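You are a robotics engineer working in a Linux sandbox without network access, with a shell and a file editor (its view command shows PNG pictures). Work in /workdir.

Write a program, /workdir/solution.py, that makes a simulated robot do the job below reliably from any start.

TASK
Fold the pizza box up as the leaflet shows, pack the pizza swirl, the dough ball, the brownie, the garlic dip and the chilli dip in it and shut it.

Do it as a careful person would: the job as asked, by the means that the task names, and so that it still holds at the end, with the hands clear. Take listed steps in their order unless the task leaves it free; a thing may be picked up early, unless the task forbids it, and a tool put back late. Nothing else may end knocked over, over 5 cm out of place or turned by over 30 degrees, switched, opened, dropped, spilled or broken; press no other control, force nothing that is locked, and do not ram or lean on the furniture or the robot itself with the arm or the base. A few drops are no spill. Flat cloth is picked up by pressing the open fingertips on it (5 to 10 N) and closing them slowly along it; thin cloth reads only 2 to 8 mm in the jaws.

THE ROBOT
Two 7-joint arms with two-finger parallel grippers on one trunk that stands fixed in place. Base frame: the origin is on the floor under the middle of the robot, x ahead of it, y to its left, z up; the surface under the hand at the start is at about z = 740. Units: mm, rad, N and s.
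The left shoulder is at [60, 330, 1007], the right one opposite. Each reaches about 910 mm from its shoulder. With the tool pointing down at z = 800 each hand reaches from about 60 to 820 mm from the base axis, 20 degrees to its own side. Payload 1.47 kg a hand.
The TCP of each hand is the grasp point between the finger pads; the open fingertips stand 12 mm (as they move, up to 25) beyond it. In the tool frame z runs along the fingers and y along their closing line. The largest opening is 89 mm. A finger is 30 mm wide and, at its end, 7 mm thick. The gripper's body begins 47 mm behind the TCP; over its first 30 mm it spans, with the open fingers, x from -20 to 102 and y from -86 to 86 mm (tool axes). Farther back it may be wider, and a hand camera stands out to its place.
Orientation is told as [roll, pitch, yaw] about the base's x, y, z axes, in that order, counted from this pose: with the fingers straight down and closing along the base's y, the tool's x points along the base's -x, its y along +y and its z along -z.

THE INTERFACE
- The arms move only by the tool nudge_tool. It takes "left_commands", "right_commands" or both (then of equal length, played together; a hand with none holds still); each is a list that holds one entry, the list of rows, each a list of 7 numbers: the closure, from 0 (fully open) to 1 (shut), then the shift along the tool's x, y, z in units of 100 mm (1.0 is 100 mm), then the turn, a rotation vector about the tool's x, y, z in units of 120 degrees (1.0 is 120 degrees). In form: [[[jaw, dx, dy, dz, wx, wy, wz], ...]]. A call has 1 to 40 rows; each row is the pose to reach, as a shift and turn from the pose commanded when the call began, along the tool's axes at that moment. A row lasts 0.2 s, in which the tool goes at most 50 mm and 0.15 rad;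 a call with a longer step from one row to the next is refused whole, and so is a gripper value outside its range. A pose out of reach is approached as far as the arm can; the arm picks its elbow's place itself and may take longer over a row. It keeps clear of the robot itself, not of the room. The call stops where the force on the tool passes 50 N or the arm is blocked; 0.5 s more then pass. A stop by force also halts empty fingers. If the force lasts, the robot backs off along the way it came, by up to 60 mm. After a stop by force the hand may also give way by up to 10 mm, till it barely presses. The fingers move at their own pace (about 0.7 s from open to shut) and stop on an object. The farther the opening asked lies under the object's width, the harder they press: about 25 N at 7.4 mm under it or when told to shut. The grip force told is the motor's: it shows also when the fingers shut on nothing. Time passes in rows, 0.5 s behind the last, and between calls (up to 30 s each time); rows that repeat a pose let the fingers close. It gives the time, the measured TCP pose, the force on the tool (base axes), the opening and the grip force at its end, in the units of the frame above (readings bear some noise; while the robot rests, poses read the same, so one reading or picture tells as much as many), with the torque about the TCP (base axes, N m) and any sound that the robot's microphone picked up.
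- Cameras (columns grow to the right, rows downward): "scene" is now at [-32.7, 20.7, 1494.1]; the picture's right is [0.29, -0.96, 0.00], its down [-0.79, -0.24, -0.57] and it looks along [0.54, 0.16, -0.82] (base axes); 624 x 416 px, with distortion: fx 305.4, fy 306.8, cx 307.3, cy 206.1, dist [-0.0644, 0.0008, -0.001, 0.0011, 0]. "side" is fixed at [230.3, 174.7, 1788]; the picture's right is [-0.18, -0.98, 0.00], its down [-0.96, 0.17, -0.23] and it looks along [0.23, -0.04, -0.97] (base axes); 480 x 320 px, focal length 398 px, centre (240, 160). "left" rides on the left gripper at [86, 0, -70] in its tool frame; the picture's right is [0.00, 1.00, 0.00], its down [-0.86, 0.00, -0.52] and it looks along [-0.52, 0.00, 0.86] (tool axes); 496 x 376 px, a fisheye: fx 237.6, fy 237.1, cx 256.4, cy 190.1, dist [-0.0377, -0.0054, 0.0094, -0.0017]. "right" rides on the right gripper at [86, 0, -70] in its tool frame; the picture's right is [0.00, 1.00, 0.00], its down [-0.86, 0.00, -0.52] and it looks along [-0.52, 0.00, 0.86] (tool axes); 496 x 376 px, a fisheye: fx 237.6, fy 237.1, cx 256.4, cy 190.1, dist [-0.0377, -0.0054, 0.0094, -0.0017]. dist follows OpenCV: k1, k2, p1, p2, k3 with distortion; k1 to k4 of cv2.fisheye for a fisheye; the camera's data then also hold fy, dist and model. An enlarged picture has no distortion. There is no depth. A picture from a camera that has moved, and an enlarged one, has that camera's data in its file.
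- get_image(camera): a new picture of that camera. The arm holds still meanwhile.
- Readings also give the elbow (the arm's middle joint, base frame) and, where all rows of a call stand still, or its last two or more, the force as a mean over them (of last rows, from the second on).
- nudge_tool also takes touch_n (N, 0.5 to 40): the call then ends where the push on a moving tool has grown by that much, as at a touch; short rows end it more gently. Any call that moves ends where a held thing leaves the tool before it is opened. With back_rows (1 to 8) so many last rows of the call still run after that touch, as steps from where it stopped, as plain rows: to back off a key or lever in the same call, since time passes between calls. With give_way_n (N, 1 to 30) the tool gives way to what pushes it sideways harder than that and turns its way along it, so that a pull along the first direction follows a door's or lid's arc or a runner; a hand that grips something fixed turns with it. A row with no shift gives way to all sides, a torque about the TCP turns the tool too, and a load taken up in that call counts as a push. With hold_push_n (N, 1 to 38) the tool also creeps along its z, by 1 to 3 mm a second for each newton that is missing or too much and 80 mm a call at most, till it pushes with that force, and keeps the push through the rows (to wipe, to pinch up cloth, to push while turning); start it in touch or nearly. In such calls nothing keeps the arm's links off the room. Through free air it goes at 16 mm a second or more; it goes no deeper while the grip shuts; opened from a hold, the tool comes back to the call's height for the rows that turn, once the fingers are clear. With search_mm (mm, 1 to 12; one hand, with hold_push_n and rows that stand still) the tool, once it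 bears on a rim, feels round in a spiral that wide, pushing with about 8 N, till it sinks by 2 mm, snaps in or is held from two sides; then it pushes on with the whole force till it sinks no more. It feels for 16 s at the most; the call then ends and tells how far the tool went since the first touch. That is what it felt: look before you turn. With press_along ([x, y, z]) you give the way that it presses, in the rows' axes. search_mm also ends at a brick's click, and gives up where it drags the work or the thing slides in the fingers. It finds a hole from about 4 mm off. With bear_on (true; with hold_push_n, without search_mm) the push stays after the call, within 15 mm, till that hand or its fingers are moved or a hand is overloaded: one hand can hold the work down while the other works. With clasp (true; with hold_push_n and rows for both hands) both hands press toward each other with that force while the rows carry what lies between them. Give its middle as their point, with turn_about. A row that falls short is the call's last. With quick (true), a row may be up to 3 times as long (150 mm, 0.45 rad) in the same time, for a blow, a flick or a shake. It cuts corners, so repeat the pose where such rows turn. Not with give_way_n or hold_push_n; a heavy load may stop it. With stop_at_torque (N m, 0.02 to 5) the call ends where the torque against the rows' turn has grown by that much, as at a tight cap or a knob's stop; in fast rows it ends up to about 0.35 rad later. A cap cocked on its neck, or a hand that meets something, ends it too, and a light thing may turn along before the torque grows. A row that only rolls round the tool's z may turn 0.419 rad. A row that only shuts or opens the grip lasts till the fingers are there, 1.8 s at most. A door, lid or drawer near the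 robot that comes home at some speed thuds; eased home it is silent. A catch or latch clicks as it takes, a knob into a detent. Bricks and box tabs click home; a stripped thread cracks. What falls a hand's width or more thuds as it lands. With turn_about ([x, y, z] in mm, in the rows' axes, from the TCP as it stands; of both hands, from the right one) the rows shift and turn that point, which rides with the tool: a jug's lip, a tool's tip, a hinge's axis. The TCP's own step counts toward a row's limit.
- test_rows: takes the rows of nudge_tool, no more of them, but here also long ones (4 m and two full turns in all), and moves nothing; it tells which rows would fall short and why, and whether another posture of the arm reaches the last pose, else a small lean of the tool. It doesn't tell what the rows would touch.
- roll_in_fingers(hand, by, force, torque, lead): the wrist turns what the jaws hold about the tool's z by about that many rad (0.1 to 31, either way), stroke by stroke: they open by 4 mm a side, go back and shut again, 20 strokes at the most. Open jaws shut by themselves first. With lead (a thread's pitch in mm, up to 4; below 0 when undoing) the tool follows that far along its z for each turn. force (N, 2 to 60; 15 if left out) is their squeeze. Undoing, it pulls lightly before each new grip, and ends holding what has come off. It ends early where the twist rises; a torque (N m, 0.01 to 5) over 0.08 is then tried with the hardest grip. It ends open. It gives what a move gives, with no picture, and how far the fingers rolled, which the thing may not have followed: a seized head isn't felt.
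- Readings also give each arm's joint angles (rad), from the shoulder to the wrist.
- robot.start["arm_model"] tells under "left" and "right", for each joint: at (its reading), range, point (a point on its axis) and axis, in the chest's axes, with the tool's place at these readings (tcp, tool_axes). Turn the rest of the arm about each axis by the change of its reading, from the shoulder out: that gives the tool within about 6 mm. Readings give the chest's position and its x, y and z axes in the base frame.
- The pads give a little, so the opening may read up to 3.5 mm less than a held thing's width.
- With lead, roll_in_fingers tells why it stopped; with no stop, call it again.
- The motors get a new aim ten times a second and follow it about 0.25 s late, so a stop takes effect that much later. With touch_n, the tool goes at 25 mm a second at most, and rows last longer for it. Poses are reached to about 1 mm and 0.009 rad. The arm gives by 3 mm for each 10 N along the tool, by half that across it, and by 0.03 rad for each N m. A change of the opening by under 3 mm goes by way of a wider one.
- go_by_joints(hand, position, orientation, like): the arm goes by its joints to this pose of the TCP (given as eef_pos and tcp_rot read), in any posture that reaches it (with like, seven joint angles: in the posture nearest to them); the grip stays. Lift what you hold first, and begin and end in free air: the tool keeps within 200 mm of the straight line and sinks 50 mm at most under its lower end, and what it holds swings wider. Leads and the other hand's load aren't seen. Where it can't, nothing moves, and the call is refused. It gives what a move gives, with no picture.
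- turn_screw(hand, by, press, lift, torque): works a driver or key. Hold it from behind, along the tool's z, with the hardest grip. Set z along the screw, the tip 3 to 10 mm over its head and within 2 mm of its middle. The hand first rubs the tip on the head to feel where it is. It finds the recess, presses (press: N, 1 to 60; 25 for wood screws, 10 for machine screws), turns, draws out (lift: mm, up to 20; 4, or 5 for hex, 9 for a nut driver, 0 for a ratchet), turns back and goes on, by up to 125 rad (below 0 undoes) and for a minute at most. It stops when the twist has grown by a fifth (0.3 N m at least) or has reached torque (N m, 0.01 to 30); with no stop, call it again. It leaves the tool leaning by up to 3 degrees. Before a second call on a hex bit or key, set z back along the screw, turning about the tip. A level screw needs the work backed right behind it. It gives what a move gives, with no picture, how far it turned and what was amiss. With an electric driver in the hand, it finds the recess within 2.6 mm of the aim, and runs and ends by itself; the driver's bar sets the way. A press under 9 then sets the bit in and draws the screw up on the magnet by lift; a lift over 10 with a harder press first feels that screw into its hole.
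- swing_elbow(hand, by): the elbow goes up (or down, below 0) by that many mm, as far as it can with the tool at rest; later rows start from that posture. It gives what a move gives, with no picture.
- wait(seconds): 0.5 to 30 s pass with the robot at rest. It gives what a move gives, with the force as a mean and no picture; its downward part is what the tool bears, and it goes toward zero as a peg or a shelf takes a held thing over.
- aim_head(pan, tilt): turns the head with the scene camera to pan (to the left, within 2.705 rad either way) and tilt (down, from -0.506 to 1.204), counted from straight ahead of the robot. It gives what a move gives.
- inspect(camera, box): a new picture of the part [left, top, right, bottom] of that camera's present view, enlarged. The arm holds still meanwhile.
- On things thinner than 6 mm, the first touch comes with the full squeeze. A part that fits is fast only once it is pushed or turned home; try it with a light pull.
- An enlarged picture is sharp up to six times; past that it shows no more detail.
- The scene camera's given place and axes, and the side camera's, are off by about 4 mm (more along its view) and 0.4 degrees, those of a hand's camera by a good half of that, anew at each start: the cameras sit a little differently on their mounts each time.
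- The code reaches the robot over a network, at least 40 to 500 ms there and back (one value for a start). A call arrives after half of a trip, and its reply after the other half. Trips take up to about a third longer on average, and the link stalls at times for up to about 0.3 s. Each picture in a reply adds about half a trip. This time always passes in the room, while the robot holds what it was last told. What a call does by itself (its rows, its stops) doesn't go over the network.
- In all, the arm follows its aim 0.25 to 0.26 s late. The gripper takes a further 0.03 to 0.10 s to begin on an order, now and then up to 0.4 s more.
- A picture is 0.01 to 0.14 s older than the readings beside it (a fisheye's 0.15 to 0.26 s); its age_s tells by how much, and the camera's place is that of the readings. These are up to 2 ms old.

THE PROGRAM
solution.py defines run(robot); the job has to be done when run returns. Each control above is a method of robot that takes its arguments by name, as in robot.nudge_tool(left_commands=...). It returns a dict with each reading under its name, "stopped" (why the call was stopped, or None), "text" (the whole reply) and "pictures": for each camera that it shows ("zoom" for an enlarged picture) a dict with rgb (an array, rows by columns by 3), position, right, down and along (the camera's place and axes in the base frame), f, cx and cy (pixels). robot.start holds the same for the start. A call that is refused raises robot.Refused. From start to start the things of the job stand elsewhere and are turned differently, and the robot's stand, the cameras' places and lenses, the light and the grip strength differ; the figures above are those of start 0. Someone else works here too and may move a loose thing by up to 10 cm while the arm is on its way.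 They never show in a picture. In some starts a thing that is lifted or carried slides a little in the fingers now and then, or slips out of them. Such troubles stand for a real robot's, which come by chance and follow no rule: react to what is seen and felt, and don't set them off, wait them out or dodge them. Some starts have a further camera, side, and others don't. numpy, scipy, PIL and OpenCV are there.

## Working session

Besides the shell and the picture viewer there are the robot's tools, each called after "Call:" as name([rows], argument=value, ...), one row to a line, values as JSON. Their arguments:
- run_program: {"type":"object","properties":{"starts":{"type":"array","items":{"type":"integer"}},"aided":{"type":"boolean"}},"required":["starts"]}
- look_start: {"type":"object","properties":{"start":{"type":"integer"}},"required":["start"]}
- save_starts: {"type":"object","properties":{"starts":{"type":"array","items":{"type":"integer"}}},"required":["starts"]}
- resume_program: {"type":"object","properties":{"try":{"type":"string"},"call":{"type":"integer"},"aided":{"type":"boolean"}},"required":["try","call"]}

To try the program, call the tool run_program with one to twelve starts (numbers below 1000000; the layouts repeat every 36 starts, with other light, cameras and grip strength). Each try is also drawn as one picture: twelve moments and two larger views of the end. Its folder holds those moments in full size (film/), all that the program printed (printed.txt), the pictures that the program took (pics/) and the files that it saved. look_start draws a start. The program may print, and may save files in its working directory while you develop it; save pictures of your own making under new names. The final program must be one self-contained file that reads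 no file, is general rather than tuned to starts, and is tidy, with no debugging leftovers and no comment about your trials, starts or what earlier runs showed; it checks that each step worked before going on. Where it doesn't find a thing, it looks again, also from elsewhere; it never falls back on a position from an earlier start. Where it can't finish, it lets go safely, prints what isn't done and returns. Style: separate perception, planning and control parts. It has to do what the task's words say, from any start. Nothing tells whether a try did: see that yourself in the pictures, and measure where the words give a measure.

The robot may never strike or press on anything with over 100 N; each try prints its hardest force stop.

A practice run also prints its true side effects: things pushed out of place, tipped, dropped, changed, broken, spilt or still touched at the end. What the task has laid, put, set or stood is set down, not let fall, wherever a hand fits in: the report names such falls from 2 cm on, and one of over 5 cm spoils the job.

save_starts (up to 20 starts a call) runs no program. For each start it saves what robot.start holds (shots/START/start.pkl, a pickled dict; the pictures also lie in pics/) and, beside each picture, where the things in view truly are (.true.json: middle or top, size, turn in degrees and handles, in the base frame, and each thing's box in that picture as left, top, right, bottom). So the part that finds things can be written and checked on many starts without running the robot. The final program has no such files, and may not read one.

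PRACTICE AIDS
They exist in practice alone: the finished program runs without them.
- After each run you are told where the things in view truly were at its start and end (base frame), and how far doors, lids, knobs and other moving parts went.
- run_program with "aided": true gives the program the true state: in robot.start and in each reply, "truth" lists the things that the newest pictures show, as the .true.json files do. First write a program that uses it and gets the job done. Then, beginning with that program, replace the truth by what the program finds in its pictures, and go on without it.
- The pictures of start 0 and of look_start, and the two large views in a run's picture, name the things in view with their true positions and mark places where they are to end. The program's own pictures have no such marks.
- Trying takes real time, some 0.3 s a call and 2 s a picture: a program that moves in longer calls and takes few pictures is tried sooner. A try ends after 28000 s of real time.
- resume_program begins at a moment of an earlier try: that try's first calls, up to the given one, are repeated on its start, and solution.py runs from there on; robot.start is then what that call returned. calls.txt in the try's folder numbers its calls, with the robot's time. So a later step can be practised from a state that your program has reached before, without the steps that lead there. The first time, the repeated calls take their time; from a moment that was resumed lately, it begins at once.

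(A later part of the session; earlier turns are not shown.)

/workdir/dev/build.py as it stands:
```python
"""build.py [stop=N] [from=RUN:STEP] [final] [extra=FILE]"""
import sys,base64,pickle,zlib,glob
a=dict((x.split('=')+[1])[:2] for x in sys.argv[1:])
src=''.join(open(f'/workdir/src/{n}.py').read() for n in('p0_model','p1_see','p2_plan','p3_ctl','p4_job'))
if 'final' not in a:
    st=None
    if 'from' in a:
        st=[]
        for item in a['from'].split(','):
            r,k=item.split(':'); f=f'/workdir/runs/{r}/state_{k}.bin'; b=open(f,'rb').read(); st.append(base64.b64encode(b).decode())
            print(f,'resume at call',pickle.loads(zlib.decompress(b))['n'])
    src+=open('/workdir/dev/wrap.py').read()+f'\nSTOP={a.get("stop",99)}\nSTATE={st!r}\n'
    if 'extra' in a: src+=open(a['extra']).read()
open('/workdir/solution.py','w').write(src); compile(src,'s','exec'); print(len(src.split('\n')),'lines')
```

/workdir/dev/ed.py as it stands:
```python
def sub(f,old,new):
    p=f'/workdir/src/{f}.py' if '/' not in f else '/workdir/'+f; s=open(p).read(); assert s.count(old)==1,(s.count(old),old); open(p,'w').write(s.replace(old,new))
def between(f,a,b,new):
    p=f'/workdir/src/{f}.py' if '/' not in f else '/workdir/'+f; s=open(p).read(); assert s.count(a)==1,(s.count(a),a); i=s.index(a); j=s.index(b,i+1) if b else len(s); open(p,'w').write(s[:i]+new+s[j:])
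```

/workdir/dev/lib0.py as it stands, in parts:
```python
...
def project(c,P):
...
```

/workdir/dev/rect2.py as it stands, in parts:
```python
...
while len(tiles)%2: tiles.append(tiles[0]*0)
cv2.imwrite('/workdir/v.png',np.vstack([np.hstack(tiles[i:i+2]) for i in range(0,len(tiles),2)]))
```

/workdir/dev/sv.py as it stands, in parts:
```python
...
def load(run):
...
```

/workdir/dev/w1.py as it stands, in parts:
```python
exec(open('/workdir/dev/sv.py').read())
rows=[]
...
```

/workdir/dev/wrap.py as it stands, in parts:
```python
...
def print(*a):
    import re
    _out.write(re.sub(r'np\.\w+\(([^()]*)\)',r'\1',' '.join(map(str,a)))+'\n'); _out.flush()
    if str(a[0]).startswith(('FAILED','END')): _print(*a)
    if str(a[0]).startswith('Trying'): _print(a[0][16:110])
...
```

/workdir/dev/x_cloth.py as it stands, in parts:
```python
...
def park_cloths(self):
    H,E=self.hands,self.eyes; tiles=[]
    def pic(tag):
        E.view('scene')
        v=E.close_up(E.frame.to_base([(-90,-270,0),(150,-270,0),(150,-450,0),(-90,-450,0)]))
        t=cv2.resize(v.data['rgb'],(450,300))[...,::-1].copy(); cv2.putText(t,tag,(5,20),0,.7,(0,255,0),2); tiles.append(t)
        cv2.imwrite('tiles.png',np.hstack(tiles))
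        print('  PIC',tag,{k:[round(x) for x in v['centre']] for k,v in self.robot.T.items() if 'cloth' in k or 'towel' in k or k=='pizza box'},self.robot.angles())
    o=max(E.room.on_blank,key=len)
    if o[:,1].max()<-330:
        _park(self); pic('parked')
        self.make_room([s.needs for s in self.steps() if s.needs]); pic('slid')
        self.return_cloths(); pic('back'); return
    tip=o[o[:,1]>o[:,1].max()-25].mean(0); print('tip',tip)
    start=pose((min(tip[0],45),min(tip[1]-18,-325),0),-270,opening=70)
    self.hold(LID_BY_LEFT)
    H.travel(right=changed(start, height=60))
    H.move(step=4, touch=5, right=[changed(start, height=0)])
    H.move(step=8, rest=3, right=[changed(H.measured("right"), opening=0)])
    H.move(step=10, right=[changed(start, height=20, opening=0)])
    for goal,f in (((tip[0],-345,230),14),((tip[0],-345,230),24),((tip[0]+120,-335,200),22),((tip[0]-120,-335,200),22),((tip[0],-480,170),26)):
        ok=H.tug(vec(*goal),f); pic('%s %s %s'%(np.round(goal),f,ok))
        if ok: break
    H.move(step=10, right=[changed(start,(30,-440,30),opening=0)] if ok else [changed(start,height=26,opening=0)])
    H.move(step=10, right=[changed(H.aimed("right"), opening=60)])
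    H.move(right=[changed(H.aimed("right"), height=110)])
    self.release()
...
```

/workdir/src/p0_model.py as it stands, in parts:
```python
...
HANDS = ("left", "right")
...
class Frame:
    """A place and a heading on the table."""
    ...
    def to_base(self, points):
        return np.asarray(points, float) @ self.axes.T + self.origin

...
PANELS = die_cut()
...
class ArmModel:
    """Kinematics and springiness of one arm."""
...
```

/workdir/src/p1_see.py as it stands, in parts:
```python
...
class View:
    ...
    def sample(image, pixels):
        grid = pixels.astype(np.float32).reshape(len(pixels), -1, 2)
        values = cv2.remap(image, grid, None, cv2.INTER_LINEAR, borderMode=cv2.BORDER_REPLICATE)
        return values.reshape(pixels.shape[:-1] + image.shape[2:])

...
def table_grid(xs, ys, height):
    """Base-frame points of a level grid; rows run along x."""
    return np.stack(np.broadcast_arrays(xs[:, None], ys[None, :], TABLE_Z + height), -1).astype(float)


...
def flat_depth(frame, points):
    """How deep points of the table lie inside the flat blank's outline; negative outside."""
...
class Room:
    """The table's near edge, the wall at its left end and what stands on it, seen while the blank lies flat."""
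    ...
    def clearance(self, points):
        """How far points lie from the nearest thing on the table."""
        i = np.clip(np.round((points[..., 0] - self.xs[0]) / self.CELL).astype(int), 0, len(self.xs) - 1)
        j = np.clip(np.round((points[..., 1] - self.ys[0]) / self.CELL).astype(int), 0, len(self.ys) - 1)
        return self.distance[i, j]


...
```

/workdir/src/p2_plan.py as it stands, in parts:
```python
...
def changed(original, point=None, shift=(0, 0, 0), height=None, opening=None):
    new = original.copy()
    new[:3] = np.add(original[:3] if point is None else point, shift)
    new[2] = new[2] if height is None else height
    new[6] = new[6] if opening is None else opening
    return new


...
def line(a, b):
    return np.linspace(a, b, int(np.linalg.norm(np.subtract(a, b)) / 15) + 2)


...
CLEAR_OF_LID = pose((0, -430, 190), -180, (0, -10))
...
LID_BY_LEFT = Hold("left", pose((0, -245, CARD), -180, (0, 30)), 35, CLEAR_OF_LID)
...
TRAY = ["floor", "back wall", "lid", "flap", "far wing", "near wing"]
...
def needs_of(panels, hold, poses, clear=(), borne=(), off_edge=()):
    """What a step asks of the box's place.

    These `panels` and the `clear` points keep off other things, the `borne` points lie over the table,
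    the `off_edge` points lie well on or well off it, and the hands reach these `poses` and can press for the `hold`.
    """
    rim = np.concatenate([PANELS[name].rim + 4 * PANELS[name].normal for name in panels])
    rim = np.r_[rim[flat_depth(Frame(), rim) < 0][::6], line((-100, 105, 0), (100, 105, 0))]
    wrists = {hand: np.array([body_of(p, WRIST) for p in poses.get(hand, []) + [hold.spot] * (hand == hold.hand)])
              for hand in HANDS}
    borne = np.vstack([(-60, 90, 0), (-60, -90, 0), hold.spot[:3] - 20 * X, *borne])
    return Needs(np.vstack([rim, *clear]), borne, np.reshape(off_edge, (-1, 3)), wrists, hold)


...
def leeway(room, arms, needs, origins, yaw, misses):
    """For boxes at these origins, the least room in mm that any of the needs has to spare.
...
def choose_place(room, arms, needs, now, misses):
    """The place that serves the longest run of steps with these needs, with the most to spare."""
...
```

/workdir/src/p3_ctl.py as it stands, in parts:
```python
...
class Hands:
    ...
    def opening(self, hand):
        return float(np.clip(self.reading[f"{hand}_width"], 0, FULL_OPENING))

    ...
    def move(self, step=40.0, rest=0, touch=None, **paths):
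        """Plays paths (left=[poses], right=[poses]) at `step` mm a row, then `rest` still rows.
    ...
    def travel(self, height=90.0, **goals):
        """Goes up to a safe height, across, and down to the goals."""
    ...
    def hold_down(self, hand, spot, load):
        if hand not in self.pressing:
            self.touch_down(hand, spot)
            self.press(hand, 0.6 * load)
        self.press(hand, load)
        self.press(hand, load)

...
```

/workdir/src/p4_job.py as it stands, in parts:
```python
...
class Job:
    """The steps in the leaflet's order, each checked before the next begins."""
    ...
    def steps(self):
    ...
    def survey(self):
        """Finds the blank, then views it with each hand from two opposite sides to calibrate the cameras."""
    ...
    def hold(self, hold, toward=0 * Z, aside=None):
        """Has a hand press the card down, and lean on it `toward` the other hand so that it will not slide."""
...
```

Call:
run_program(starts=[13,32,93,27,57], aided=true)

```text
start 13: the program ran to its end; ended at 60 s after 37 calls; force stops 1, the hardest at 50 N; side effects: none; picture: runs/076_start13/film.png
truly, at the start (base frame, mm): pizza box middle [413.0, 51.0, 741.0], turned 167.0 degrees; pizza swirl middle [550.0, 451.0, 761.0], turned -101.0 degrees; pizza box inside top [413.0, 49.0, 743.0], turned 167.0 degrees; dough ball middle [456.0, 468.0, 764.0], turned -61.0 degrees; brownie middle [363.0, 486.0, 760.0], turned -93.0 degrees; garlic dip middle [489.0, 383.0, 762.0], turned 79.0 degrees; chilli dip middle [395.0, 401.0, 762.0], turned 99.0 degrees; pizza box left side middle [528.0, 24.0, 741.0], turned to -0.0 degrees (shut 90.0, open 0.0); white serving board middle [449.0, 429.0,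 745.0], turned 79.0 degrees; pizza box front wall middle [441.0, 171.0, 742.0], turned to 0.1 degrees (shut 90.0, open 0.0); pizza box back wall middle [385.0, -69.0, 742.0], turned to 0.0 degrees (shut 90.0, open 0.0); pizza box left front ear middle [556.0, 144.0, 742.0], turned to 0.1 degrees (shut 90.0, open 0.0); pizza box left back ear middle [501.0, -95.0, 742.0], turned to 0.0 degrees (shut 90.0, open 0.0); pizza box wall top middle [448.0, 200.0, 742.0], turned to -0.0 degrees (shut 90.0, open 0.0); pizza box right side middle [298.0, 77.0, 741.0], turned to 0.0 degrees (shut 90.0, open 0.0); pizza box inner wall middle [454.0, 229.0, 742.0], turned to -0.0 degrees (shut 90.0, open 0.0)
truly, at the end (base frame, mm): pizza box middle [413.0, 51.0, 741.0], turned 167.0 degrees; pizza swirl middle [550.0, 451.0, 761.0], turned -101.0 degrees; pizza box inside top [412.0, 50.0, 743.0], turned 167.0 degrees; dough ball middle [456.0, 468.0, 764.0], turned -61.0 degrees; brownie middle [363.0, 486.0, 760.0], turned -93.0 degrees; garlic dip middle [489.0, 383.0, 762.0], turned 79.0 degrees; chilli dip middle [395.0, 401.0, 762.0], turned 99.0 degrees; pizza box back wall middle [386.0, -69.0, 742.0], turned to 0.1 degrees (shut 90.0, open 0.0); pizza box lid middle [360.0, -184.0, 744.0], turned to 1.2 degrees (shut 90.0, open 0.0); pizza box right back ear middle [271.0, -42.0, 742.0], turned to 0.2 degrees (shut 90.0, open 0.0); pizza box left back ear middle [501.0, -94.0, 742.0], turned to 0.2 degrees (shut 90.0, open 0.0); pizza box left lid wing middle [464.0, -211.0, 744.0], turned to 1.2 degrees (shut 90.0, open 0.0); pizza box right lid wing middle [254.0, -164.0, 744.0], turned to 0.6 degrees (shut 90.0, open 0.0); yellow cloth middle [320.0, -352.0,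 759.0]; pizza box lid flap middle [335.0, -295.0, 747.0], turned to 0.8 degrees (shut 90.0, open 0.0); pizza box right side middle [297.0, 77.0, 742.0], turned to 0.2 degrees (shut 90.0, open 0.0)
truly, parts that move: pizza box left side turns from 90 (shut) to 0 (open) degrees: -0 at the start, -0 to -0 on the way, -0 at the end; pizza box front wall turns from 90 (shut) to 0 (open) degrees: 0.1 at the start, 0.1 to 0.1 on the way, 0.1 at the end; pizza box back wall turns from 90 (shut) to 0 (open) degrees: 0 at the start, -0.1 to 0.1 on the way, 0.1 at the end; pizza box left front ear turns from 90 (shut) to 0 (open) degrees: 0.1 at the start, 0.1 to 0.1 on the way, 0.1 at the end; pizza box left back ear turns from 90 (shut) to 0 (open) degrees: 0 at the start, 0 to 0.2 on the way, 0.2 at the end; pizza box wall top turns from 90 (shut) to 0 (open) degrees: -0 at the start, -0 to -0 on the way, -0 at the end; pizza box right side turns from 90 (shut) to 0 (open) degrees: 0 at the start, 0 to 0.2 on the way, 0.2 at the end; pizza box inner wall turns from 90 (shut) to 0 (open) degrees: -0 at the start, -0 to -0 on the way, -0 at the end
FAILED call 30 Trouble('stopped in row 10 (left hand): the force on the tool passed its limit at 50 N (the readings are from after the stop); the commanded pose is now the measured one') @ perform:1458 > park_cloths:1963 > move:1171 k3=1 Fw=1

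start 32: the program ran to its end; ended at 56 s after 36 calls; force stops 1, the hardest at 50 N; side effects: none; picture: runs/076_start32/film.png
truly, at the start (base frame, mm): pizza box middle [482.0, 163.0, 741.0], turned 177.0 degrees; pizza swirl middle [474.0, 575.0, 761.0], turned -85.0 degrees; pizza box inside top [482.0, 161.0, 743.0], turned 177.0 degrees; dough ball middle [379.0, 567.0, 764.0], turned -45.0 degrees; brownie middle [285.0, 559.0, 760.0], turned -77.0 degrees; garlic dip middle [434.0, 493.0, 762.0], turned 95.0 degrees; chilli dip middle [338.0, 486.0, 762.0], turned 115.0 degrees; white serving board middle [383.0, 527.0, 745.0], turned 95.0 degrees; pizza box left back ear middle [593.0, 34.0, 741.0], turned to 0.0 degrees (shut 90.0, open 0.0); pizza box back wall middle [476.0, 40.0, 742.0], turned to 0.1 degrees (shut 90.0, open 0.0); pizza box left lid wing middle [577.0, -87.0, 743.0], turned to -0.0 degrees (shut 90.0, open 0.0); pizza box lid middle [469.0, -78.0, 743.0], turned to 0.7 degrees (shut 90.0, open 0.0); pizza box inner wall middle [491.0, 345.0, 742.0], turned to 0.0 degrees (shut 90.0, open 0.0); pizza box wall top middle [490.0, 316.0, 742.0], turned to 0.0 degrees (shut 90.0, open 0.0); pizza box left side middle [600.0, 157.0, 741.0], turned to 0.0 degrees (shut 90.0, open 0.0); pizza box right front ear middle [370.0, 291.0, 742.0], turned to 0.0 degrees (shut 90.0, open 0.0)
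truly, at the end (base frame, mm): pizza box middle [482.0, 160.0, 741.0], turned 177.0 degrees; pizza swirl middle [474.0, 575.0, 761.0], turned -85.0 degrees; pizza box inside top [482.0, 158.0, 743.0], turned 177.0 degrees; dough ball middle [379.0, 567.0, 764.0], turned -45.0 degrees; brownie middle [285.0, 559.0, 760.0], turned -77.0 degrees; garlic dip middle [434.0, 493.0, 762.0], turned 95.0 degrees; chilli dip middle [338.0, 486.0, 762.0], turned 115.0 degrees; pizza box back wall middle [476.0, 37.0, 742.0], turned to 0.0 degrees (shut 90.0, open 0.0); pizza box lid middle [471.0, -81.0, 743.0], turned to 0.8 degrees (shut 90.0, open 0.0); pizza box right back ear middle [358.0, 43.0, 742.0], turned to 0.3 degrees (shut 90.0, open 0.0); pizza box left back ear middle [594.0, 32.0, 742.0], turned to 0.2 degrees (shut 90.0, open 0.0); pizza box right lid wing middle [363.0, -79.0, 743.0], turned to 0.7 degrees (shut 90.0, open 0.0); pizza box left lid wing middle [578.0, -89.0, 743.0], turned to 0.2 degrees (shut 90.0, open 0.0); red-striped towel middle [493.0, -216.0, 759.0]; pizza box lid flap middle [466.0, -194.0, 745.0], turned to 0.4 degrees (shut 90.0, open 0.0); yellow cloth middle [318.0, -254.0, 760.0]
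truly, parts that move: pizza box left back ear turns from 90 (shut) to 0 (open) degrees: 0 at the start, 0 to 0.2 on the way, 0.2 at the end; pizza box back wall turns from 90 (shut) to 0 (open) degrees: 0.1 at the start, -0.1 to 0.1 on the way, 0 at the end; pizza box left lid wing turns from 90 (shut) to 0 (open) degrees: -0 at the start, -0 to 0.2 on the way, 0.2 at the end; pizza box lid turns from 90 (shut) to 0 (open) degrees: 0.7 at the start, 0.1 to 1 on the way, 0.8 at the end; pizza box inner wall turns from 90 (shut) to 0 (open) degrees: 0 at the start, 0 to 0 on the way, 0 at the end; pizza box wall top turns from 90 (shut) to 0 (open) degrees: 0 at the start, 0 to 0 on the way, 0 at the end; pizza box left side turns from 90 (shut) to 0 (open) degrees: 0 at the start, 0 to 0 on the way, 0 at the end; pizza box right front ear turns from 90 (shut) to 0 (open) degrees: 0 at the start, 0 to 0 on the way, 0 at the end
FAILED call 29 Trouble('stopped in row 9 (left hand): the force on the tool passed its limit at 50 N (the readings are from after the stop); the commanded pose is now the measured one') @ perform:1458 > park_cloths:1963 > move:1171 k2=1

start 93: the program ran to its end; ended at 134 s after 77 calls; force stops 1, the hardest at 50 N; side effects: red towel was pushed out of place; yellow cloth was pushed out of place; picture: runs/076_start93/film.png
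truly, at the start (base frame, mm): pizza box middle [412.0, 179.0, 741.0], turned -158.0 degrees; pizza swirl middle [345.0, 471.0, 761.0], turned 104.0 degrees; pizza box inside top [413.0, 177.0, 743.0], turned -158.0 degrees; dough ball middle [437.0, 494.0, 764.0], turned 144.0 degrees; brownie middle [529.0, 518.0, 760.0], turned 112.0 degrees; garlic dip middle [371.0, 558.0, 762.0], turned -76.0 degrees; chilli dip middle [464.0, 582.0, 762.0], turned -56.0 degrees; pizza box left lid wing middle [606.0, -6.0, 742.0], turned to -0.0 degrees (shut 90.0, open 0.0); pizza box lid middle [505.0, -44.0, 742.0], turned to 0.5 degrees (shut 90.0, open 0.0); pizza box left back ear middle [568.0, 111.0, 741.0], turned to 0.0 degrees (shut 90.0, open 0.0); pizza box back wall middle [459.0, 65.0, 742.0], turned to 0.0 degrees (shut 90.0, open 0.0); pizza box leaflet middle [755.0, 157.0, 873.0], turned -73.0 degrees; pizza box lid flap middle [548.0, -149.0, 743.0], turned to 0.0 degrees (shut 90.0, open 0.0); pizza box right lid wing middle [406.0, -89.0, 742.0], turned to -0.0 degrees (shut 90.0, open 0.0); pizza box right back ear middle [350.0, 20.0, 741.0], turned to 0.0 degrees (shut 90.0, open 0.0); pizza box left side middle [521.0, 224.0, 741.0], turned to 0.0 degrees (shut 90.0, open 0.0)
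truly, at the end (base frame, mm): pizza box middle [434.0, 62.0, 742.0], turned 177.0 degrees; pizza swirl middle [345.0, 471.0, 761.0], turned 104.0 degrees; pizza box inside top [434.0, 60.0, 743.0], turned 177.0 degrees; dough ball middle [437.0, 494.0, 764.0], turned 144.0 degrees; brownie middle [529.0, 518.0, 760.0], turned 112.0 degrees; garlic dip middle [371.0, 558.0, 762.0], turned -76.0 degrees; chilli dip middle [464.0, 582.0, 762.0], turned -56.0 degrees; pizza box front wall middle [440.0, 185.0, 741.0], turned to -0.0 degrees (shut 90.0, open 0.0); pizza box back wall middle [428.0, -61.0, 742.0], turned to -0.0 degrees (shut 90.0, open 0.0); pizza box wall top middle [442.0, 215.0, 742.0], turned to 1.0 degrees (shut 90.0, open 0.0); pizza box inner wall middle [443.0, 244.0, 742.0], turned to 0.0 degrees (shut 90.0, open 0.0); pizza box lid middle [422.0, -179.0, 741.0], turned to 0.0 degrees (shut 90.0, open 0.0); pizza box right back ear middle [310.0, -55.0, 742.0], turned to 0.1 degrees (shut 90.0, open 0.0); pizza box left front ear middle [558.0, 178.0, 742.0], turned to 0.1 degrees (shut 90.0, open 0.0); pizza box right front ear middle [322.0, 190.0, 742.0], turned to 0.1 degrees (shut 90.0, open 0.0); pizza box left back ear middle [546.0, -67.0, 742.0], turned to 0.1 degrees (shut 90.0, open 0.0)
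truly, parts that move: pizza box left lid wing turns from 90 (shut) to 0 (open) degrees: -0 at the start, -0 to -0 on the way, 0 at the end; pizza box lid turns from 90 (shut) to 0 (open) degrees: 0.5 at the start, -0 to 4.3 on the way, 0 at the end; pizza box left back ear turns from 90 (shut) to 0 (open) degrees: 0 at the start, 0 to 0.1 on the way, 0.1 at the end; pizza box back wall turns from 90 (shut) to 0 (open) degrees: 0 at the start, 0 to 0 on the way, -0 at the end; pizza box lid flap turns from 90 (shut) to 0 (open) degrees: 0 at the start, -0.1 to 0.4 on the way, 0.3 at the end; pizza box right lid wing turns from 90 (shut) to 0 (open) degrees: -0 at the start, -0 to 0.1 on the way, 0.1 at the end; pizza box right back ear turns from 90 (shut) to 0 (open) degrees: 0 at the start, 0 to 0.1 on the way, 0.1 at the end; pizza box left side turns from 90 (shut) to 0 (open) degrees: 0 at the start, 0 to 0.1 on the way, 0.1 at the end
FAILED call 72 Trouble('stopped in row 31 (right hand): the force on the tool passed its limit at 50 N (the readings are from after the stop); the commanded pose is now the measured one') @ perform:1458 > park_cloths:1957 > make_room:1548 > drag:1289 > move:1171 f2=1

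start 27: the program ran to its end; ended at 156 s after 106 calls; force stops 0; side effects: yellow cloth was pushed out of place; picture: runs/076_start27/film.png
truly, at the start (base frame, mm): pizza box middle [468.0, 181.0, 742.0], turned -155.0 degrees; pizza swirl middle [454.0, 508.0, 761.0], turned 90.0 degrees; pizza box inside top [469.0, 179.0, 743.0], turned -155.0 degrees; dough ball middle [549.0, 508.0, 764.0], turned 130.0 degrees; brownie middle [644.0, 509.0, 760.0], turned 98.0 degrees; garlic dip middle [501.0, 586.0, 762.0], turned -90.0 degrees; chilli dip middle [597.0, 587.0, 762.0], turned -70.0 degrees; pizza box right back ear middle [413.0, 20.0, 742.0], turned to 0.0 degrees (shut 90.0, open 0.0); pizza box right side middle [361.0, 131.0, 742.0], turned to -0.0 degrees (shut 90.0, open 0.0); pizza box back wall middle [521.0, 69.0, 742.0], turned to -0.0 degrees (shut 90.0, open 0.0); pizza box right lid wing middle [474.0, -87.0, 742.0], turned to -0.0 degrees (shut 90.0, open 0.0); pizza box inner wall middle [391.0, 346.0, 742.0], turned to -0.0 degrees (shut 90.0, open 0.0); pizza box right front ear middle [310.0, 242.0, 742.0], turned to 0.0 degrees (shut 90.0, open 0.0); white serving board middle [549.0, 548.0, 745.0], turned -90.0 degrees; pizza box wall top middle [403.0, 319.0, 742.0], turned to -0.0 degrees (shut 90.0, open 0.0); pizza box lid middle [571.0, -38.0, 742.0], turned to 0.5 degrees (shut 90.0, open 0.0)
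truly, at the end (base frame, mm): pizza box middle [414.0, 36.0, 742.0], turned -178.0 degrees; pizza swirl middle [454.0, 508.0, 761.0], turned 90.0 degrees; pizza box inside top [414.0, 34.0, 743.0], turned -178.0 degrees; dough ball middle [549.0, 508.0, 764.0], turned 130.0 degrees; brownie middle [644.0, 509.0, 760.0], turned 98.0 degrees; garlic dip middle [501.0, 586.0, 762.0], turned -90.0 degrees; chilli dip middle [597.0, 587.0, 762.0], turned -70.0 degrees; red-striped towel middle [617.0, -238.0, 757.0]; pizza box front wall middle [410.0, 159.0, 742.0], turned to -0.0 degrees (shut 90.0, open 0.0); pizza box wall top middle [409.0, 189.0, 742.0], turned to 1.0 degrees (shut 90.0, open 0.0); pizza box inner wall middle [409.0, 218.0, 742.0], turned to -0.0 degrees (shut 90.0, open 0.0); pizza box left lid wing middle [528.0, -206.0, 742.0], turned to 0.1 degrees (shut 90.0, open 0.0); pizza box right front ear middle [292.0, 155.0, 742.0], turned to 0.1 degrees (shut 90.0, open 0.0); pizza box left front ear middle [528.0, 161.0, 742.0], turned to 0.2 degrees (shut 90.0, open 0.0); pizza box right side middle [295.0, 33.0, 742.0], turned to 0.2 degrees (shut 90.0, open 0.0); pizza box left side middle [532.0, 39.0, 742.0], turned to 0.1 degrees (shut 90.0, open 0.0)
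truly, parts that move: pizza box right back ear turns from 90 (shut) to 0 (open) degrees: 0 at the start, 0 to 0.1 on the way, 0.1 at the end; pizza box right side turns from 90 (shut) to 0 (open) degrees: -0 at the start, -0 to 0.2 on the way, 0.2 at the end; pizza box back wall turns from 90 (shut) to 0 (open) degrees: -0 at the start, -0 to 0.1 on the way, -0 at the end; pizza box right lid wing turns from 90 (shut) to 0 (open) degrees: -0 at the start, -0 to 0.4 on the way, 0.4 at the end; pizza box inner wall turns from 90 (shut) to 0 (open) degrees: -0 at the start, -0 to -0 on the way, -0 at the end; pizza box right front ear turns from 90 (shut) to 0 (open) degrees: 0 at the start, 0 to 0.1 on the way, 0.1 at the end; pizza box wall top turns from 90 (shut) to 0 (open) degrees: -0 at the start, -0 to 1 on the way, 1 at the end; pizza box lid turns from 90 (shut) to 0 (open) degrees: 0.5 at the start, 0 to 4.7 on the way, 0 at the end
END t=156 f2=1

start 57: the program ran to its end; ended at 184 s after 110 calls; force stops 0; side effects: yellow cloth was pushed out of place; picture: runs/076_start57/film.png
truly, at the start (base frame, mm): pizza box middle [412.0, 179.0, 741.0], turned -158.0 degrees; pizza swirl middle [345.0, 471.0, 761.0], turned 104.0 degrees; pizza box inside top [413.0, 177.0, 743.0], turned -158.0 degrees; dough ball middle [437.0, 494.0, 764.0], turned 144.0 degrees; brownie middle [529.0, 518.0, 760.0], turned 112.0 degrees; garlic dip middle [371.0, 558.0, 762.0], turned -76.0 degrees; chilli dip middle [464.0, 582.0, 762.0], turned -56.0 degrees; pizza box back wall middle [459.0, 65.0, 742.0], turned to 0.0 degrees (shut 90.0, open 0.0); pizza box lid middle [505.0, -44.0, 742.0], turned to 0.5 degrees (shut 90.0, open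 0.0); pizza box right back ear middle [350.0, 20.0, 741.0], turned to 0.0 degrees (shut 90.0, open 0.0); pizza box left back ear middle [568.0, 111.0, 741.0], turned to 0.0 degrees (shut 90.0, open 0.0); pizza box inner wall middle [342.0, 347.0, 742.0], turned to -0.0 degrees (shut 90.0, open 0.0); white serving board middle [427.0, 533.0, 745.0], turned -76.0 degrees; pizza box right lid wing middle [406.0, -89.0, 742.0], turned to -0.0 degrees (shut 90.0, open 0.0); pizza box left lid wing middle [606.0, -6.0, 742.0], turned to -0.0 degrees (shut 90.0, open 0.0); pizza box wall top middle [354.0, 320.0, 742.0], turned to -0.0 degrees (shut 90.0, open 0.0)
truly, at the end (base frame, mm): pizza box middle [432.0, 35.0, 742.0], turned 168.0 degrees; pizza swirl middle [345.0, 471.0, 761.0], turned 104.0 degrees; pizza box inside top [432.0, 34.0, 743.0], turned 168.0 degrees; dough ball middle [437.0, 494.0, 764.0], turned 144.0 degrees; brownie middle [529.0, 518.0, 760.0], turned 112.0 degrees; garlic dip middle [371.0, 558.0, 762.0], turned -76.0 degrees; chilli dip middle [464.0, 582.0, 762.0], turned -56.0 degrees; red-striped towel middle [581.0, -212.0, 756.0]; pizza box front wall middle [457.0, 156.0, 741.0], turned to -0.0 degrees (shut 90.0, open 0.0); pizza box wall top middle [463.0, 185.0, 742.0], turned to 1.0 degrees (shut 90.0, open 0.0); pizza box inner wall middle [469.0, 214.0, 742.0], turned to -0.0 degrees (shut 90.0, open 0.0); pizza box left lid wing middle [489.0, -226.0, 742.0], turned to 0.2 degrees (shut 90.0, open 0.0); pizza box right front ear middle [341.0, 179.0, 742.0], turned to 0.1 degrees (shut 90.0, open 0.0); pizza box left front ear middle [573.0, 132.0, 742.0], turned to 0.1 degrees (shut 90.0, open 0.0); pizza box left back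 ear middle [523.0, -108.0, 742.0], turned to 0.1 degrees (shut 90.0, open 0.0); pizza box right side middle [317.0, 59.0, 742.0], turned to 0.1 degrees (shut 90.0, open 0.0)
truly, parts that move: pizza box back wall turns from 90 (shut) to 0 (open) degrees: 0 at the start, 0 to 0 on the way, -0 at the end; pizza box lid turns from 90 (shut) to 0 (open) degrees: 0.5 at the start, 0 to 5.6 on the way, 0 at the end; pizza box right back ear turns from 90 (shut) to 0 (open) degrees: 0 at the start, 0 to 0.1 on the way, 0.1 at the end; pizza box left back ear turns from 90 (shut) to 0 (open) degrees: 0 at the start, 0 to 0.1 on the way, 0.1 at the end; pizza box inner wall turns from 90 (shut) to 0 (open) degrees: -0 at the start, -0 to -0 on the way, -0 at the end; pizza box right lid wing turns from 90 (shut) to 0 (open) degrees: -0 at the start, -0 to 0.7 on the way, 0.7 at the end; pizza box left lid wing turns from 90 (shut) to 0 (open) degrees: -0 at the start, -0 to 0.2 on the way, 0.2 at the end; pizza box wall top turns from 90 (shut) to 0 (open) degrees: -0 at the start, -0 to 1 on the way, 1 at the end
END t=183 f2=1
```

```bash
cd /workdir; for s in 93 27 57; do echo "## $s"; cut -c1-200 runs/076_start$s/out.txt; done; for s in 13 32; do grep -v "^  *!" runs/076_start$s/calls_log.txt | sed -n '/^2[5-9]\|^30/p' | sed 's/ y-[0-9]* l\[[^]]*\]//g; s/ e[0-9,-]* / /g' | cut -c1-200; done; cat dev/sv.py
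```

```text
## 93
== 0 find the blank (call 0, t=0, real 0)
   survey True [412.8 179.   22.4] (702.0, 240.0, [175]) {}
== 1 get the cloth off the blank (call 16, t=16, real 35)
  look#21 t=29 [412.7 178.6  22.4] moved [-0.1 -0.4  0. ] err [ 0.7 -0.4  0.4] tilt 0 
   tug [   2.2 -552.5   26. ] 12 True [   1.6 -534.4   26.1] [ 0.2  0.1 -0.9] 3.9
   survey True [412.6 179.   22.4] (700.0, 240.0, []) {'red-striped towel': [599, -322, 756], 'yellow cloth': [368, -254, 760]}
  PIC parked {'pizza box': [412, 179, 741], 'red-striped towel': [599, -322, 756], 'yellow cloth': [368, -254, 760]} 
  look#66 t=114 [412.4 178.9  22.4] moved [-0.2 -0.2 -0. ] err [ 0.4 -0.1  0.4] tilt 0 
FAILED call 72 Trouble('stopped in row 31 (right hand): the force on the tool passed its limit at 50 N (the readings are from after the stop); the commanded pose is now the measured one') @ perform:14
## 27
== 0 find the blank (call 0, t=0, real 0)
   survey True [467.7 180.8  25.2] (702.0, 288.0, [130]) {}
== 1 get the cloth off the blank (call 16, t=12, real 27)
  look#21 t=24 [467.4 180.3  25.2] moved [-0.3 -0.6 -0. ] err [-0.6 -0.7  0.2] tilt 0 
   tug [ -29.4 -554.6   26. ] 12 True [ -30.1 -538.7   26.1] [ 0.9  0.5 -0.3] 4.1
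   survey True [468.3 180.6  25.1] (700.0, 288.0, []) {'red-striped towel': [656, -343, 758], 'yellow cloth': [418, -254, 760]}
  PIC parked {'pizza box': [469, 180, 742], 'red-striped towel': [656, -343, 758], 'yellow cloth': [418, -254, 760]} 
  look#65 t=95 [468.1 180.2  25.1] moved [-0.2 -0.4 -0. ] err [-0.9  0.2  0.1] tilt 0 
  look#77 t=114 [422.8  40.7   4.1] moved [12.8  5.7  4.1] err [-1.2  0.7  0.1] tilt 0 f2=1
  look#81 t=115 [422.9  40.8   4.1] moved [ 0.2  0.1 -0. ] err [-1.1  0.8  0.1] tilt 0 f2=1
  look#92 t=127 [412.3  36.1   1.6] moved [2.3 1.1 1.6] err [-1.7  0.1 -0.4] tilt 0 f2=1
  PIC slid {'pizza box': [414, 36, 742], 'red-striped towel': [656, -343, 758], 'yellow cloth': [418, -254, 760]} f2=1
   tug [ 207.6 -271.1   26. ] 12 True [ 216.  -289.7   26.2] [ 0.4 -0.1 -0.4] 6.6
  PIC back {'pizza box': [414, 36, 742], 'red-striped towel': [617, -238, 757], 'yellow cloth': [418, -254, 760]} f2=1
END t=156 f2=1
## 57
== 0 find the blank (call 0, t=0, real 0)
   survey True [412.1 178.7  22.5] (702.0, 236.0, [175]) {}
== 1 get the cloth off the blank (call 16, t=16, real 35)
  look#21 t=30 [412.  178.2  22.5] moved [-0.  -0.5  0. ] err [ 0.  -0.8  0.5] tilt 0 
   tug [   6.1 -553.3   26. ] 12 True [   5.8 -538.5   26.2] [ 0.   0.3 -0.2] 4.6
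   survey True [411.8 176.4  23. ] (700.0, 240.0, []) {'red-striped towel': [602, -319, 756], 'yellow cloth': [368, -254, 760]}
  PIC parked {'pizza box': [412, 176, 742], 'red-striped towel': [602, -319, 756], 'yellow cloth': [368, -254, 760]} 
  look#69 t=117 [411.7 176.1  23. ] moved [-0.1 -0.3 -0. ] err [-0.3  0.1 -0. ] tilt 0 
  look#80 t=137 [439.7  42.3  -7.7] moved [9.7 7.3 4.3] err [-0.3  0.3  0.3] tilt 0 f2=1
  look#84 t=140 [439.8  42.2  -7.7] moved [ 0.1 -0.1  0. ] err [-0.2  0.2  0.3] tilt 0 f2=1
  look#96 t=155 [432.2  35.7 -11.6] moved [2.2 0.7 0.4] err [0.2 0.7 0.4] tilt 0 f2=1
  PIC slid {'pizza box': [432, 35, 742], 'red-striped towel': [602, -319, 756], 'yellow cloth': [368, -254, 760]} f2=1
   tug [ 202.7 -224.1   26. ] 12 True [ 213.8 -240.1   26.6] [ 0.4 -0.2  0.9] 6.9
  PIC back {'pizza box': [432, 35, 742], 'red-striped towel': [581, -212, 756], 'yellow cloth': [368, -254, 760]} f2=1
END t=183 f2=1
25 t=34 perform>park_cloths>hold>hold_down>touch_down | L n8 [   1.3 -244.7    6.4] w0.0 F[-0.1 -0.   0.7] 
26 t=36 perform>park_cloths>hold>hold_down>press>bear | L n7 [   1.  -244.1    4.2] w0.0 F[ 1.1 -2.3 16.4] k3=2
27 t=38 perform>park_cloths>hold>hold_down>press>bear | L n6 [   1.  -244.4    3.6] w0.0 F[ 1.2 -2.5 32.4] k3=2
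28 t=39 perform>park_cloths>hold>hold_down>press>bear | L n4 [   1.1 -244.4    3.5] w0.0 F[-1.1  0.4 34.8] k3=2
29 t=43 perform>park_cloths>travel | L(still) n0 [   1.1 -244.4    3.5] w0.0 F[-0.3 -0.2 34.5] | R n16 [  28.6 -349.9   60.1] w69.8 F[0.1 0.5 0.2] k3=2
30 t=46 perform>park_cloths | L(still) n0 [   0.8 -243.2    5.8] w0.0 F[-0.8  1.9  5.3] | R n16 [  28.  -350.6   28. ] w69.5 F[-0.2 -0.4  1.1] k3=1 Fw=1
25 t=33 perform>park_cloths>hold>hold_down>press>bear | L n7 [  -0.2 -244.7    4.3] w0.1 F[ 1.  -0.7 18. ] k3=1
26 t=35 perform>park_cloths>hold>hold_down>press>bear | L n6 [  -0.4 -244.3    3.6] w0.1 F[ 2.  -3.2 31. ] k3=1
27 t=36 perform>park_cloths>hold>hold_down>press>bear | L n4 [  -0.5 -244.3    3.5] w0.1 F[ 0.1  0.1 36.5] k3=1
28 t=40 perform>park_cloths>travel | L(still) n0 [  -0.5 -244.3    3.5] w0.1 F[ 0.3  0.1 36.2] | R n16 [  44.7 -326.1   60.2] w69.7 F[-0.5 -0.2  0.2] k3=1
29 t=42 perform>park_cloths | L(still) n0 [   1.1 -245.3    6.2] w0.4 F[-0.6 -0.3  3.5] | R n15 [  44.4 -324.6   31. ] w69.7 F[-0.1 -0.   0. ] k2=1
import sys,pickle,numpy as np,cv2,glob
src=''.join(open('/workdir/src/'+f).read() for f in('p0_model.py','p1_see.py','p2_plan.py'));exec(src)
def load(run):
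    out=[]
    for S in pickle.load(open(f'/workdir/runs/{run}/survey.pkl','rb')):
        vs=[]
        for d in S['views']:
            v=View.__new__(View); v.__dict__=d
            v.rgb=cv2.GaussianBlur(v.data["rgb"].astype(np.float32),(0,0),0.7); v.warmth=(v.rgb[...,0]-v.rgb[...,2])/(v.rgb.sum(-1)+15); vs.append(v)
        out.append((vs,Frame(*S['frame']),S['tints'],S['room']))
    return out
```

```bash
cd /workdir; cat > dev/w6.py <<'E'
exec(open('/workdir/dev/sv.py').read())
tiles=[]
for run in sys.argv[1:]:
  for vs,f,t,room in load(run):
    r=Room(vs,f,t)
    v=[v for v in vs if v.camera=='scene'][1]
    xs,ys=np.arange(900,150,-2.0),np.arange(760,-520,-2.0)
    g=table_grid(xs,ys,5)
    im=np.clip(v.sample(v.rgb,v.project(g))*1.5,0,255).astype(np.uint8)[...,::-1].copy()
    m=(r.clearance(g)<=0).astype(np.uint8)
    cs,_=cv2.findContours(m,cv2.RETR_LIST,cv2.CHAIN_APPROX_NONE); cv2.drawContours(im,cs,-1,(0,0,255),1)
    for p in PANELS.values():
        q=f.to_base(np.c_[p.outline,np.zeros(len(p.outline))]); cv2.polylines(im,[np.c_[(760-q[:,1])/2,(900-q[:,0])/2].round().astype(np.int32)],True,(0,255,0),1)
    cv2.putText(im,run,(5,15),0,.5,(255,255,255)); tiles.append(im)
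while len(tiles)%2: tiles.append(tiles[0]*0)
cv2.imwrite('/workdir/v.png',np.vstack([np.hstack(tiles[i:i+2]) for i in range(0,len(tiles),2)]))
E
python dev/w6.py 076_start27 076_start57
```

```text
(no output)
```

View /workdir/v.png

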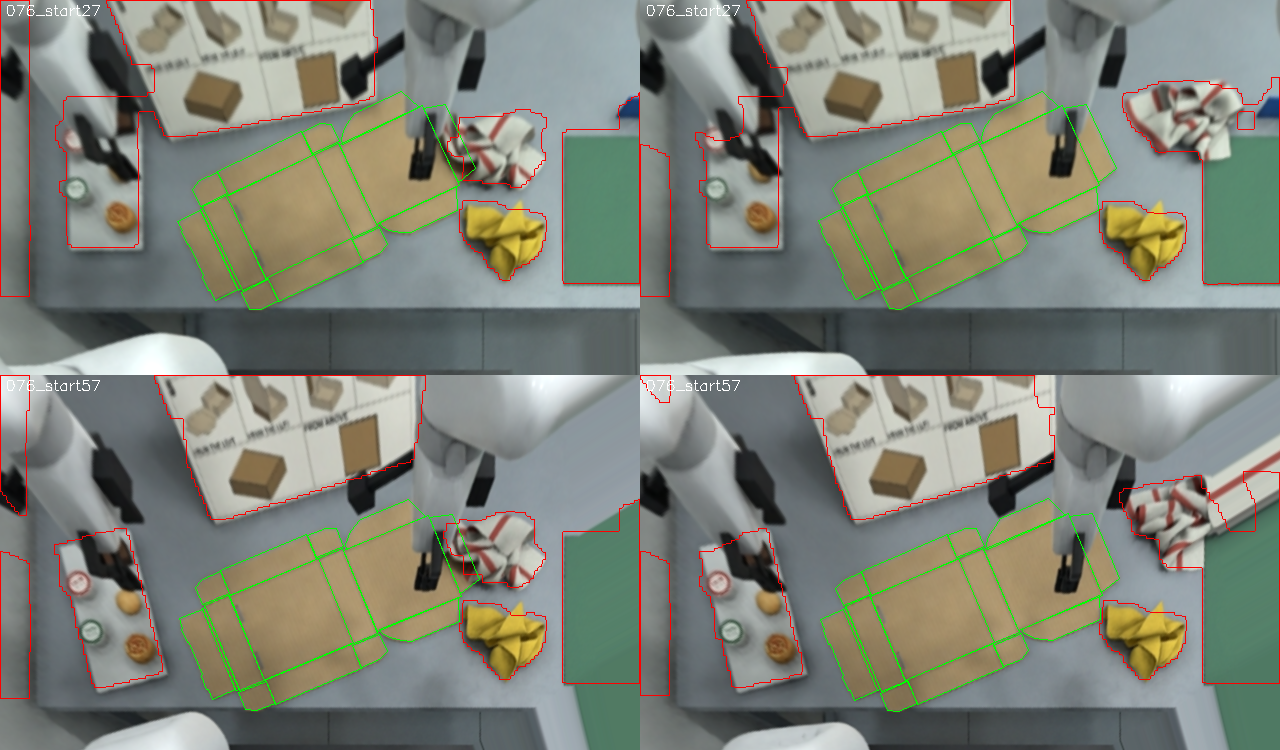

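```bash
cd /workdir; cat dev/t6.py; cat > dev/t7.py <<'E'
exec(open('/workdir/dev/sv.py').read())
exec(''.join(open('/workdir/src/'+f).read() for f in('p3_ctl.py','p4_job.py')))
import zlib,time
job=Job.__new__(Job); needs=[(s.words,s.needs) for s in job.steps() if s.needs]
for run in sys.argv[1:]:
    S=pickle.load(open(f'/workdir/runs/{run}/survey.pkl','rb'))[-1]
    st=pickle.loads(zlib.decompress(open(f'/workdir/runs/{run}/state_0.bin','rb').read()))
    arms={}
    for h in HANDS: arms[h]=ArmModel.__new__(ArmModel); arms[h].__dict__=st['arms'][h]
    r=Room.__new__(Room); r.__dict__=S['room']; f=Frame(*S['frame']); o='%s L%d (%.0f %.0f %.0f)'%(run,int(run.split('start')[1])%36,f.x,f.y,f.yaw); t=time.time()
    for i,(w,n) in enumerate(needs):
        sp=lambda f:leeway(r,arms,n,f.origin[None],f.yaw,0)[0]
        if sp(f)>-7: continue
        g=choose_place(r,arms,[n for _,n in needs[i:]],f,0)
        if sp(f)>sp(g)-6: o+=' [%d stay %.0f]'%(i,sp(f)); continue
        rim=np.concatenate([PANELS[k].rim for k in (PANELS if i<7 else TRAY)])
        way=[r.clearance(Frame(f.x+s*(g.x-f.x),f.y+s*(g.y-f.y),f.yaw+s*(g.yaw-f.yaw)).to_base(rim)).min() for s in np.linspace(0,1,11)]
        o+=' | %d: %.0f->(%.0f %.0f %.0f) %.0f way %.0f/%.0f'%(i,sp(f),g.x,g.y,g.yaw,sp(g),way[0],min(way)); f=g
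    print(o,'%.0fs'%(time.time()-t),flush=True)
E
python - <<'E'
exec(open('/workdir/dev/ed.py').read())
sub('p2_plan','''    rim = np.r_[rim[flat_depth(Frame(), rim) < 0][::6], line((-100, 105, 0), (100, 105, 0))]
''','''    rim = np.r_[rim[flat_depth(Frame(), rim) < 0][::6], line((-100, 105, 0), (100, 105, 0))]
    within = np.mgrid[-60:61:60, -330:91:60, 0:1].reshape(3, -1).T
''')
sub('p2_plan','np.vstack([rim, *clear])','np.vstack([rim, within, *clear])')
E
(python dev/t7.py 076_start27 076_start57 076_start93 $(cd runs; ls -d 073_*) > /tmp/a.txt &  python dev/t7.py $(cd runs; ls -d 074_* | grep -v 93) 072_start{0,1,3,7} > /tmp/b.txt; wait); cat /tmp/a.txt /tmp/b.txt
```

```text
import pickle,time,sys
exec(''.join(open(f'src/{n}.py').read() for n in ('p0_model','p1_see','p2_plan','p3_ctl','p4_job')))
np.set_printoptions(precision=0,suppress=True,linewidth=200)
rooms=pickle.load(open('dev/rooms.pkl','rb')); s=pickle.load(open('shots/2/start.pkl','rb'))
class R: start=s
job=Job(R); arms=job.arms; steps=job.steps()
for i in map(int,sys.argv[1:] or range(36)):
    d,f=rooms[i]; room=Room.__new__(Room); room.__dict__=d; out=f'{i} e{room.edge:.0f} w{room.wall:.0f} {vec(*f)}'; t0=time.time(); now=Frame(*f)
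    for k,st in enumerate(steps):
        if not st.needs or k>14: continue
        m=lambda fr:leeway(room,arms,st.needs,fr.origin[None],fr.yaw,0)[0]
        if m(now)>-7: continue
        g=choose_place(room,arms,[x.needs for x in steps[k:15] if x.needs],now,0)
        if m(now)>m(g)-6: out+=f' |{k} stay {m(now):.0f}'; continue
        out+=f' |{k} {vec(g.x,g.y,g.yaw)} {m(g):.0f}'; now=g
    print(out.replace('. ',' ').replace('.]',']'),flush=True)
076_start27 L27 (468 181 25) | 0: -106->(405 235 4) 9 way 4/-20 | 7: -70->(420 260 -8) 11 way 20/20 2s
076_start57 L21 (412 176 23) | 0: -21->(420 230 12) 4 way 4/-4 | 6: -34->(465 220 4) 3 way 12/4 2s
076_start93 L21 (413 179 22) | 0: -19->(420 230 12) 4 way 6/-4 | 6: -34->(465 195 12) 9 way 12/-4 | 9: -25->(490 260 -8) 17 way 14/-8 2s
073_start36 L0 (400 63 -9) | 0: -10->(420 110 0) 26 way -6/-8 2s
073_start40 L4 (466 96 -33) | 0: -52->(415 105 -8) 24 way 36/28 2s
073_start42 L6 (328 257 -1) | 0: -32->(405 235 0) 8 way 12/12 | 7: -65->(445 265 -8) 11 way 13/13 2s
073_start44 L8 (447 236 18) | 3: -22->(420 205 -8) 24 way 20/20 1s
073_start45 L9 (453 92 -23) | 0: -22->(455 115 -8) 20 way 32/26 2s
073_start46 L10 (452 175 26) | 0: -30->(415 200 -8) 14 way -6/-6 2s
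073_start47 L11 (463 122 -15) 0s
073_start50 L14 (462 190 -25) | 0: -130->(440 210 -8) 8 way 20/20 2s
073_start52 L16 (450 133 15) | 7: -96->(500 160 -8) 4 way 4/4 1s
073_start53 L17 (371 190 15) | 1: -16->(415 195 4) 11 way 17/17 | 7: -46->(460 220 -12) 8 way 20/20 2s
073_start61 L25 (651 49 -34) | 0: -165->(510 90 4) 2 way 32/4 | 7: -29->(570 115 -8) 1 way 25/25 2s
073_start70 L34 (551 252 -25) | 0: -149->(405 235 4) 9 way 12/12 | 7: -65->(420 260 -8) 14 way 20/20 2s
074_start101 L29 (472 132 -32) | 0: -94->(415 155 -8) 24 way 28/28 2s
074_start102 L30 (369 120 18) | 0: -7->(430 160 -8) 22 way 6/6 2s
074_start103 L31 (365 237 3) | 1: -14->(380 265 12) 9 way 18/8 | 5: -30->(415 235 -8) 4 way 16/4 2s
074_start105 L33 (511 160 -10) | 0: -70->(465 165 -8) 15 way 26/26 2s
074_start106 L34 (552 252 -25) | 0: -149->(405 235 4) 9 way 12/12 | 7: -70->(425 260 -8) 11 way 20/20 2s
074_start107 L35 (468 214 -17) 0s
074_start92 L20 (459 193 -9) | 0: -113->(410 215 -4) 8 way 11/11 2s
074_start94 L22 (536 129 3) | 0: -142->(420 105 -8) 16 way 11/11 2s
074_start95 L23 (427 260 -10) | 1: -28->(415 240 4) 14 way 32/17 | 7: -63->(495 265 -8) 8 way 17/17 2s
074_start96 L24 (483 167 -2) | 0: -22->(455 160 -4) 16 way 48/40 2s
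074_start98 L26 (410 161 4) 0s
072_start0 L0 (400 62 -9) | 0: -10->(440 110 -4) 20 way -6/-6 2s
072_start1 L1 (437 175 -3) | 0: -34->(420 215 -4) 4 way 4/4 2s
072_start3 L3 (368 184 4) | 1: -10->(390 180 0) 8 way 12/12 | 7: -82->(415 215 -8) 4 way 12/12 2s
072_start7 L7 (382 184 3) | 1: -15->(440 165 -8) 24 way 16/16 2s
```

```bash
cd /workdir; python - <<'E'
exec(open('/workdir/dev/ed.py').read())
sub('dev/x_cloth.py','''    self.hold(LID_BY_LEFT)
''','''    H.travel(right=CLEAR_OF_LID); H.travel(left=changed(LID_BY_LEFT.spot,shift=(0,15,40)))
''')
sub('dev/x_cloth.py','''    H.move(step=10, right=[changed(start, height=20, opening=0)])
''','''    H.move(step=10, right=[changed(start, height=14, opening=0)]); pic('pinched %.1f'%H.opening('right'))
    H.hold_down('left',LID_BY_LEFT.spot,16*Z)
''')
E
python dev/build.py stop=2 extra=dev/x_cloth.py
```

```text
1977 lines
```

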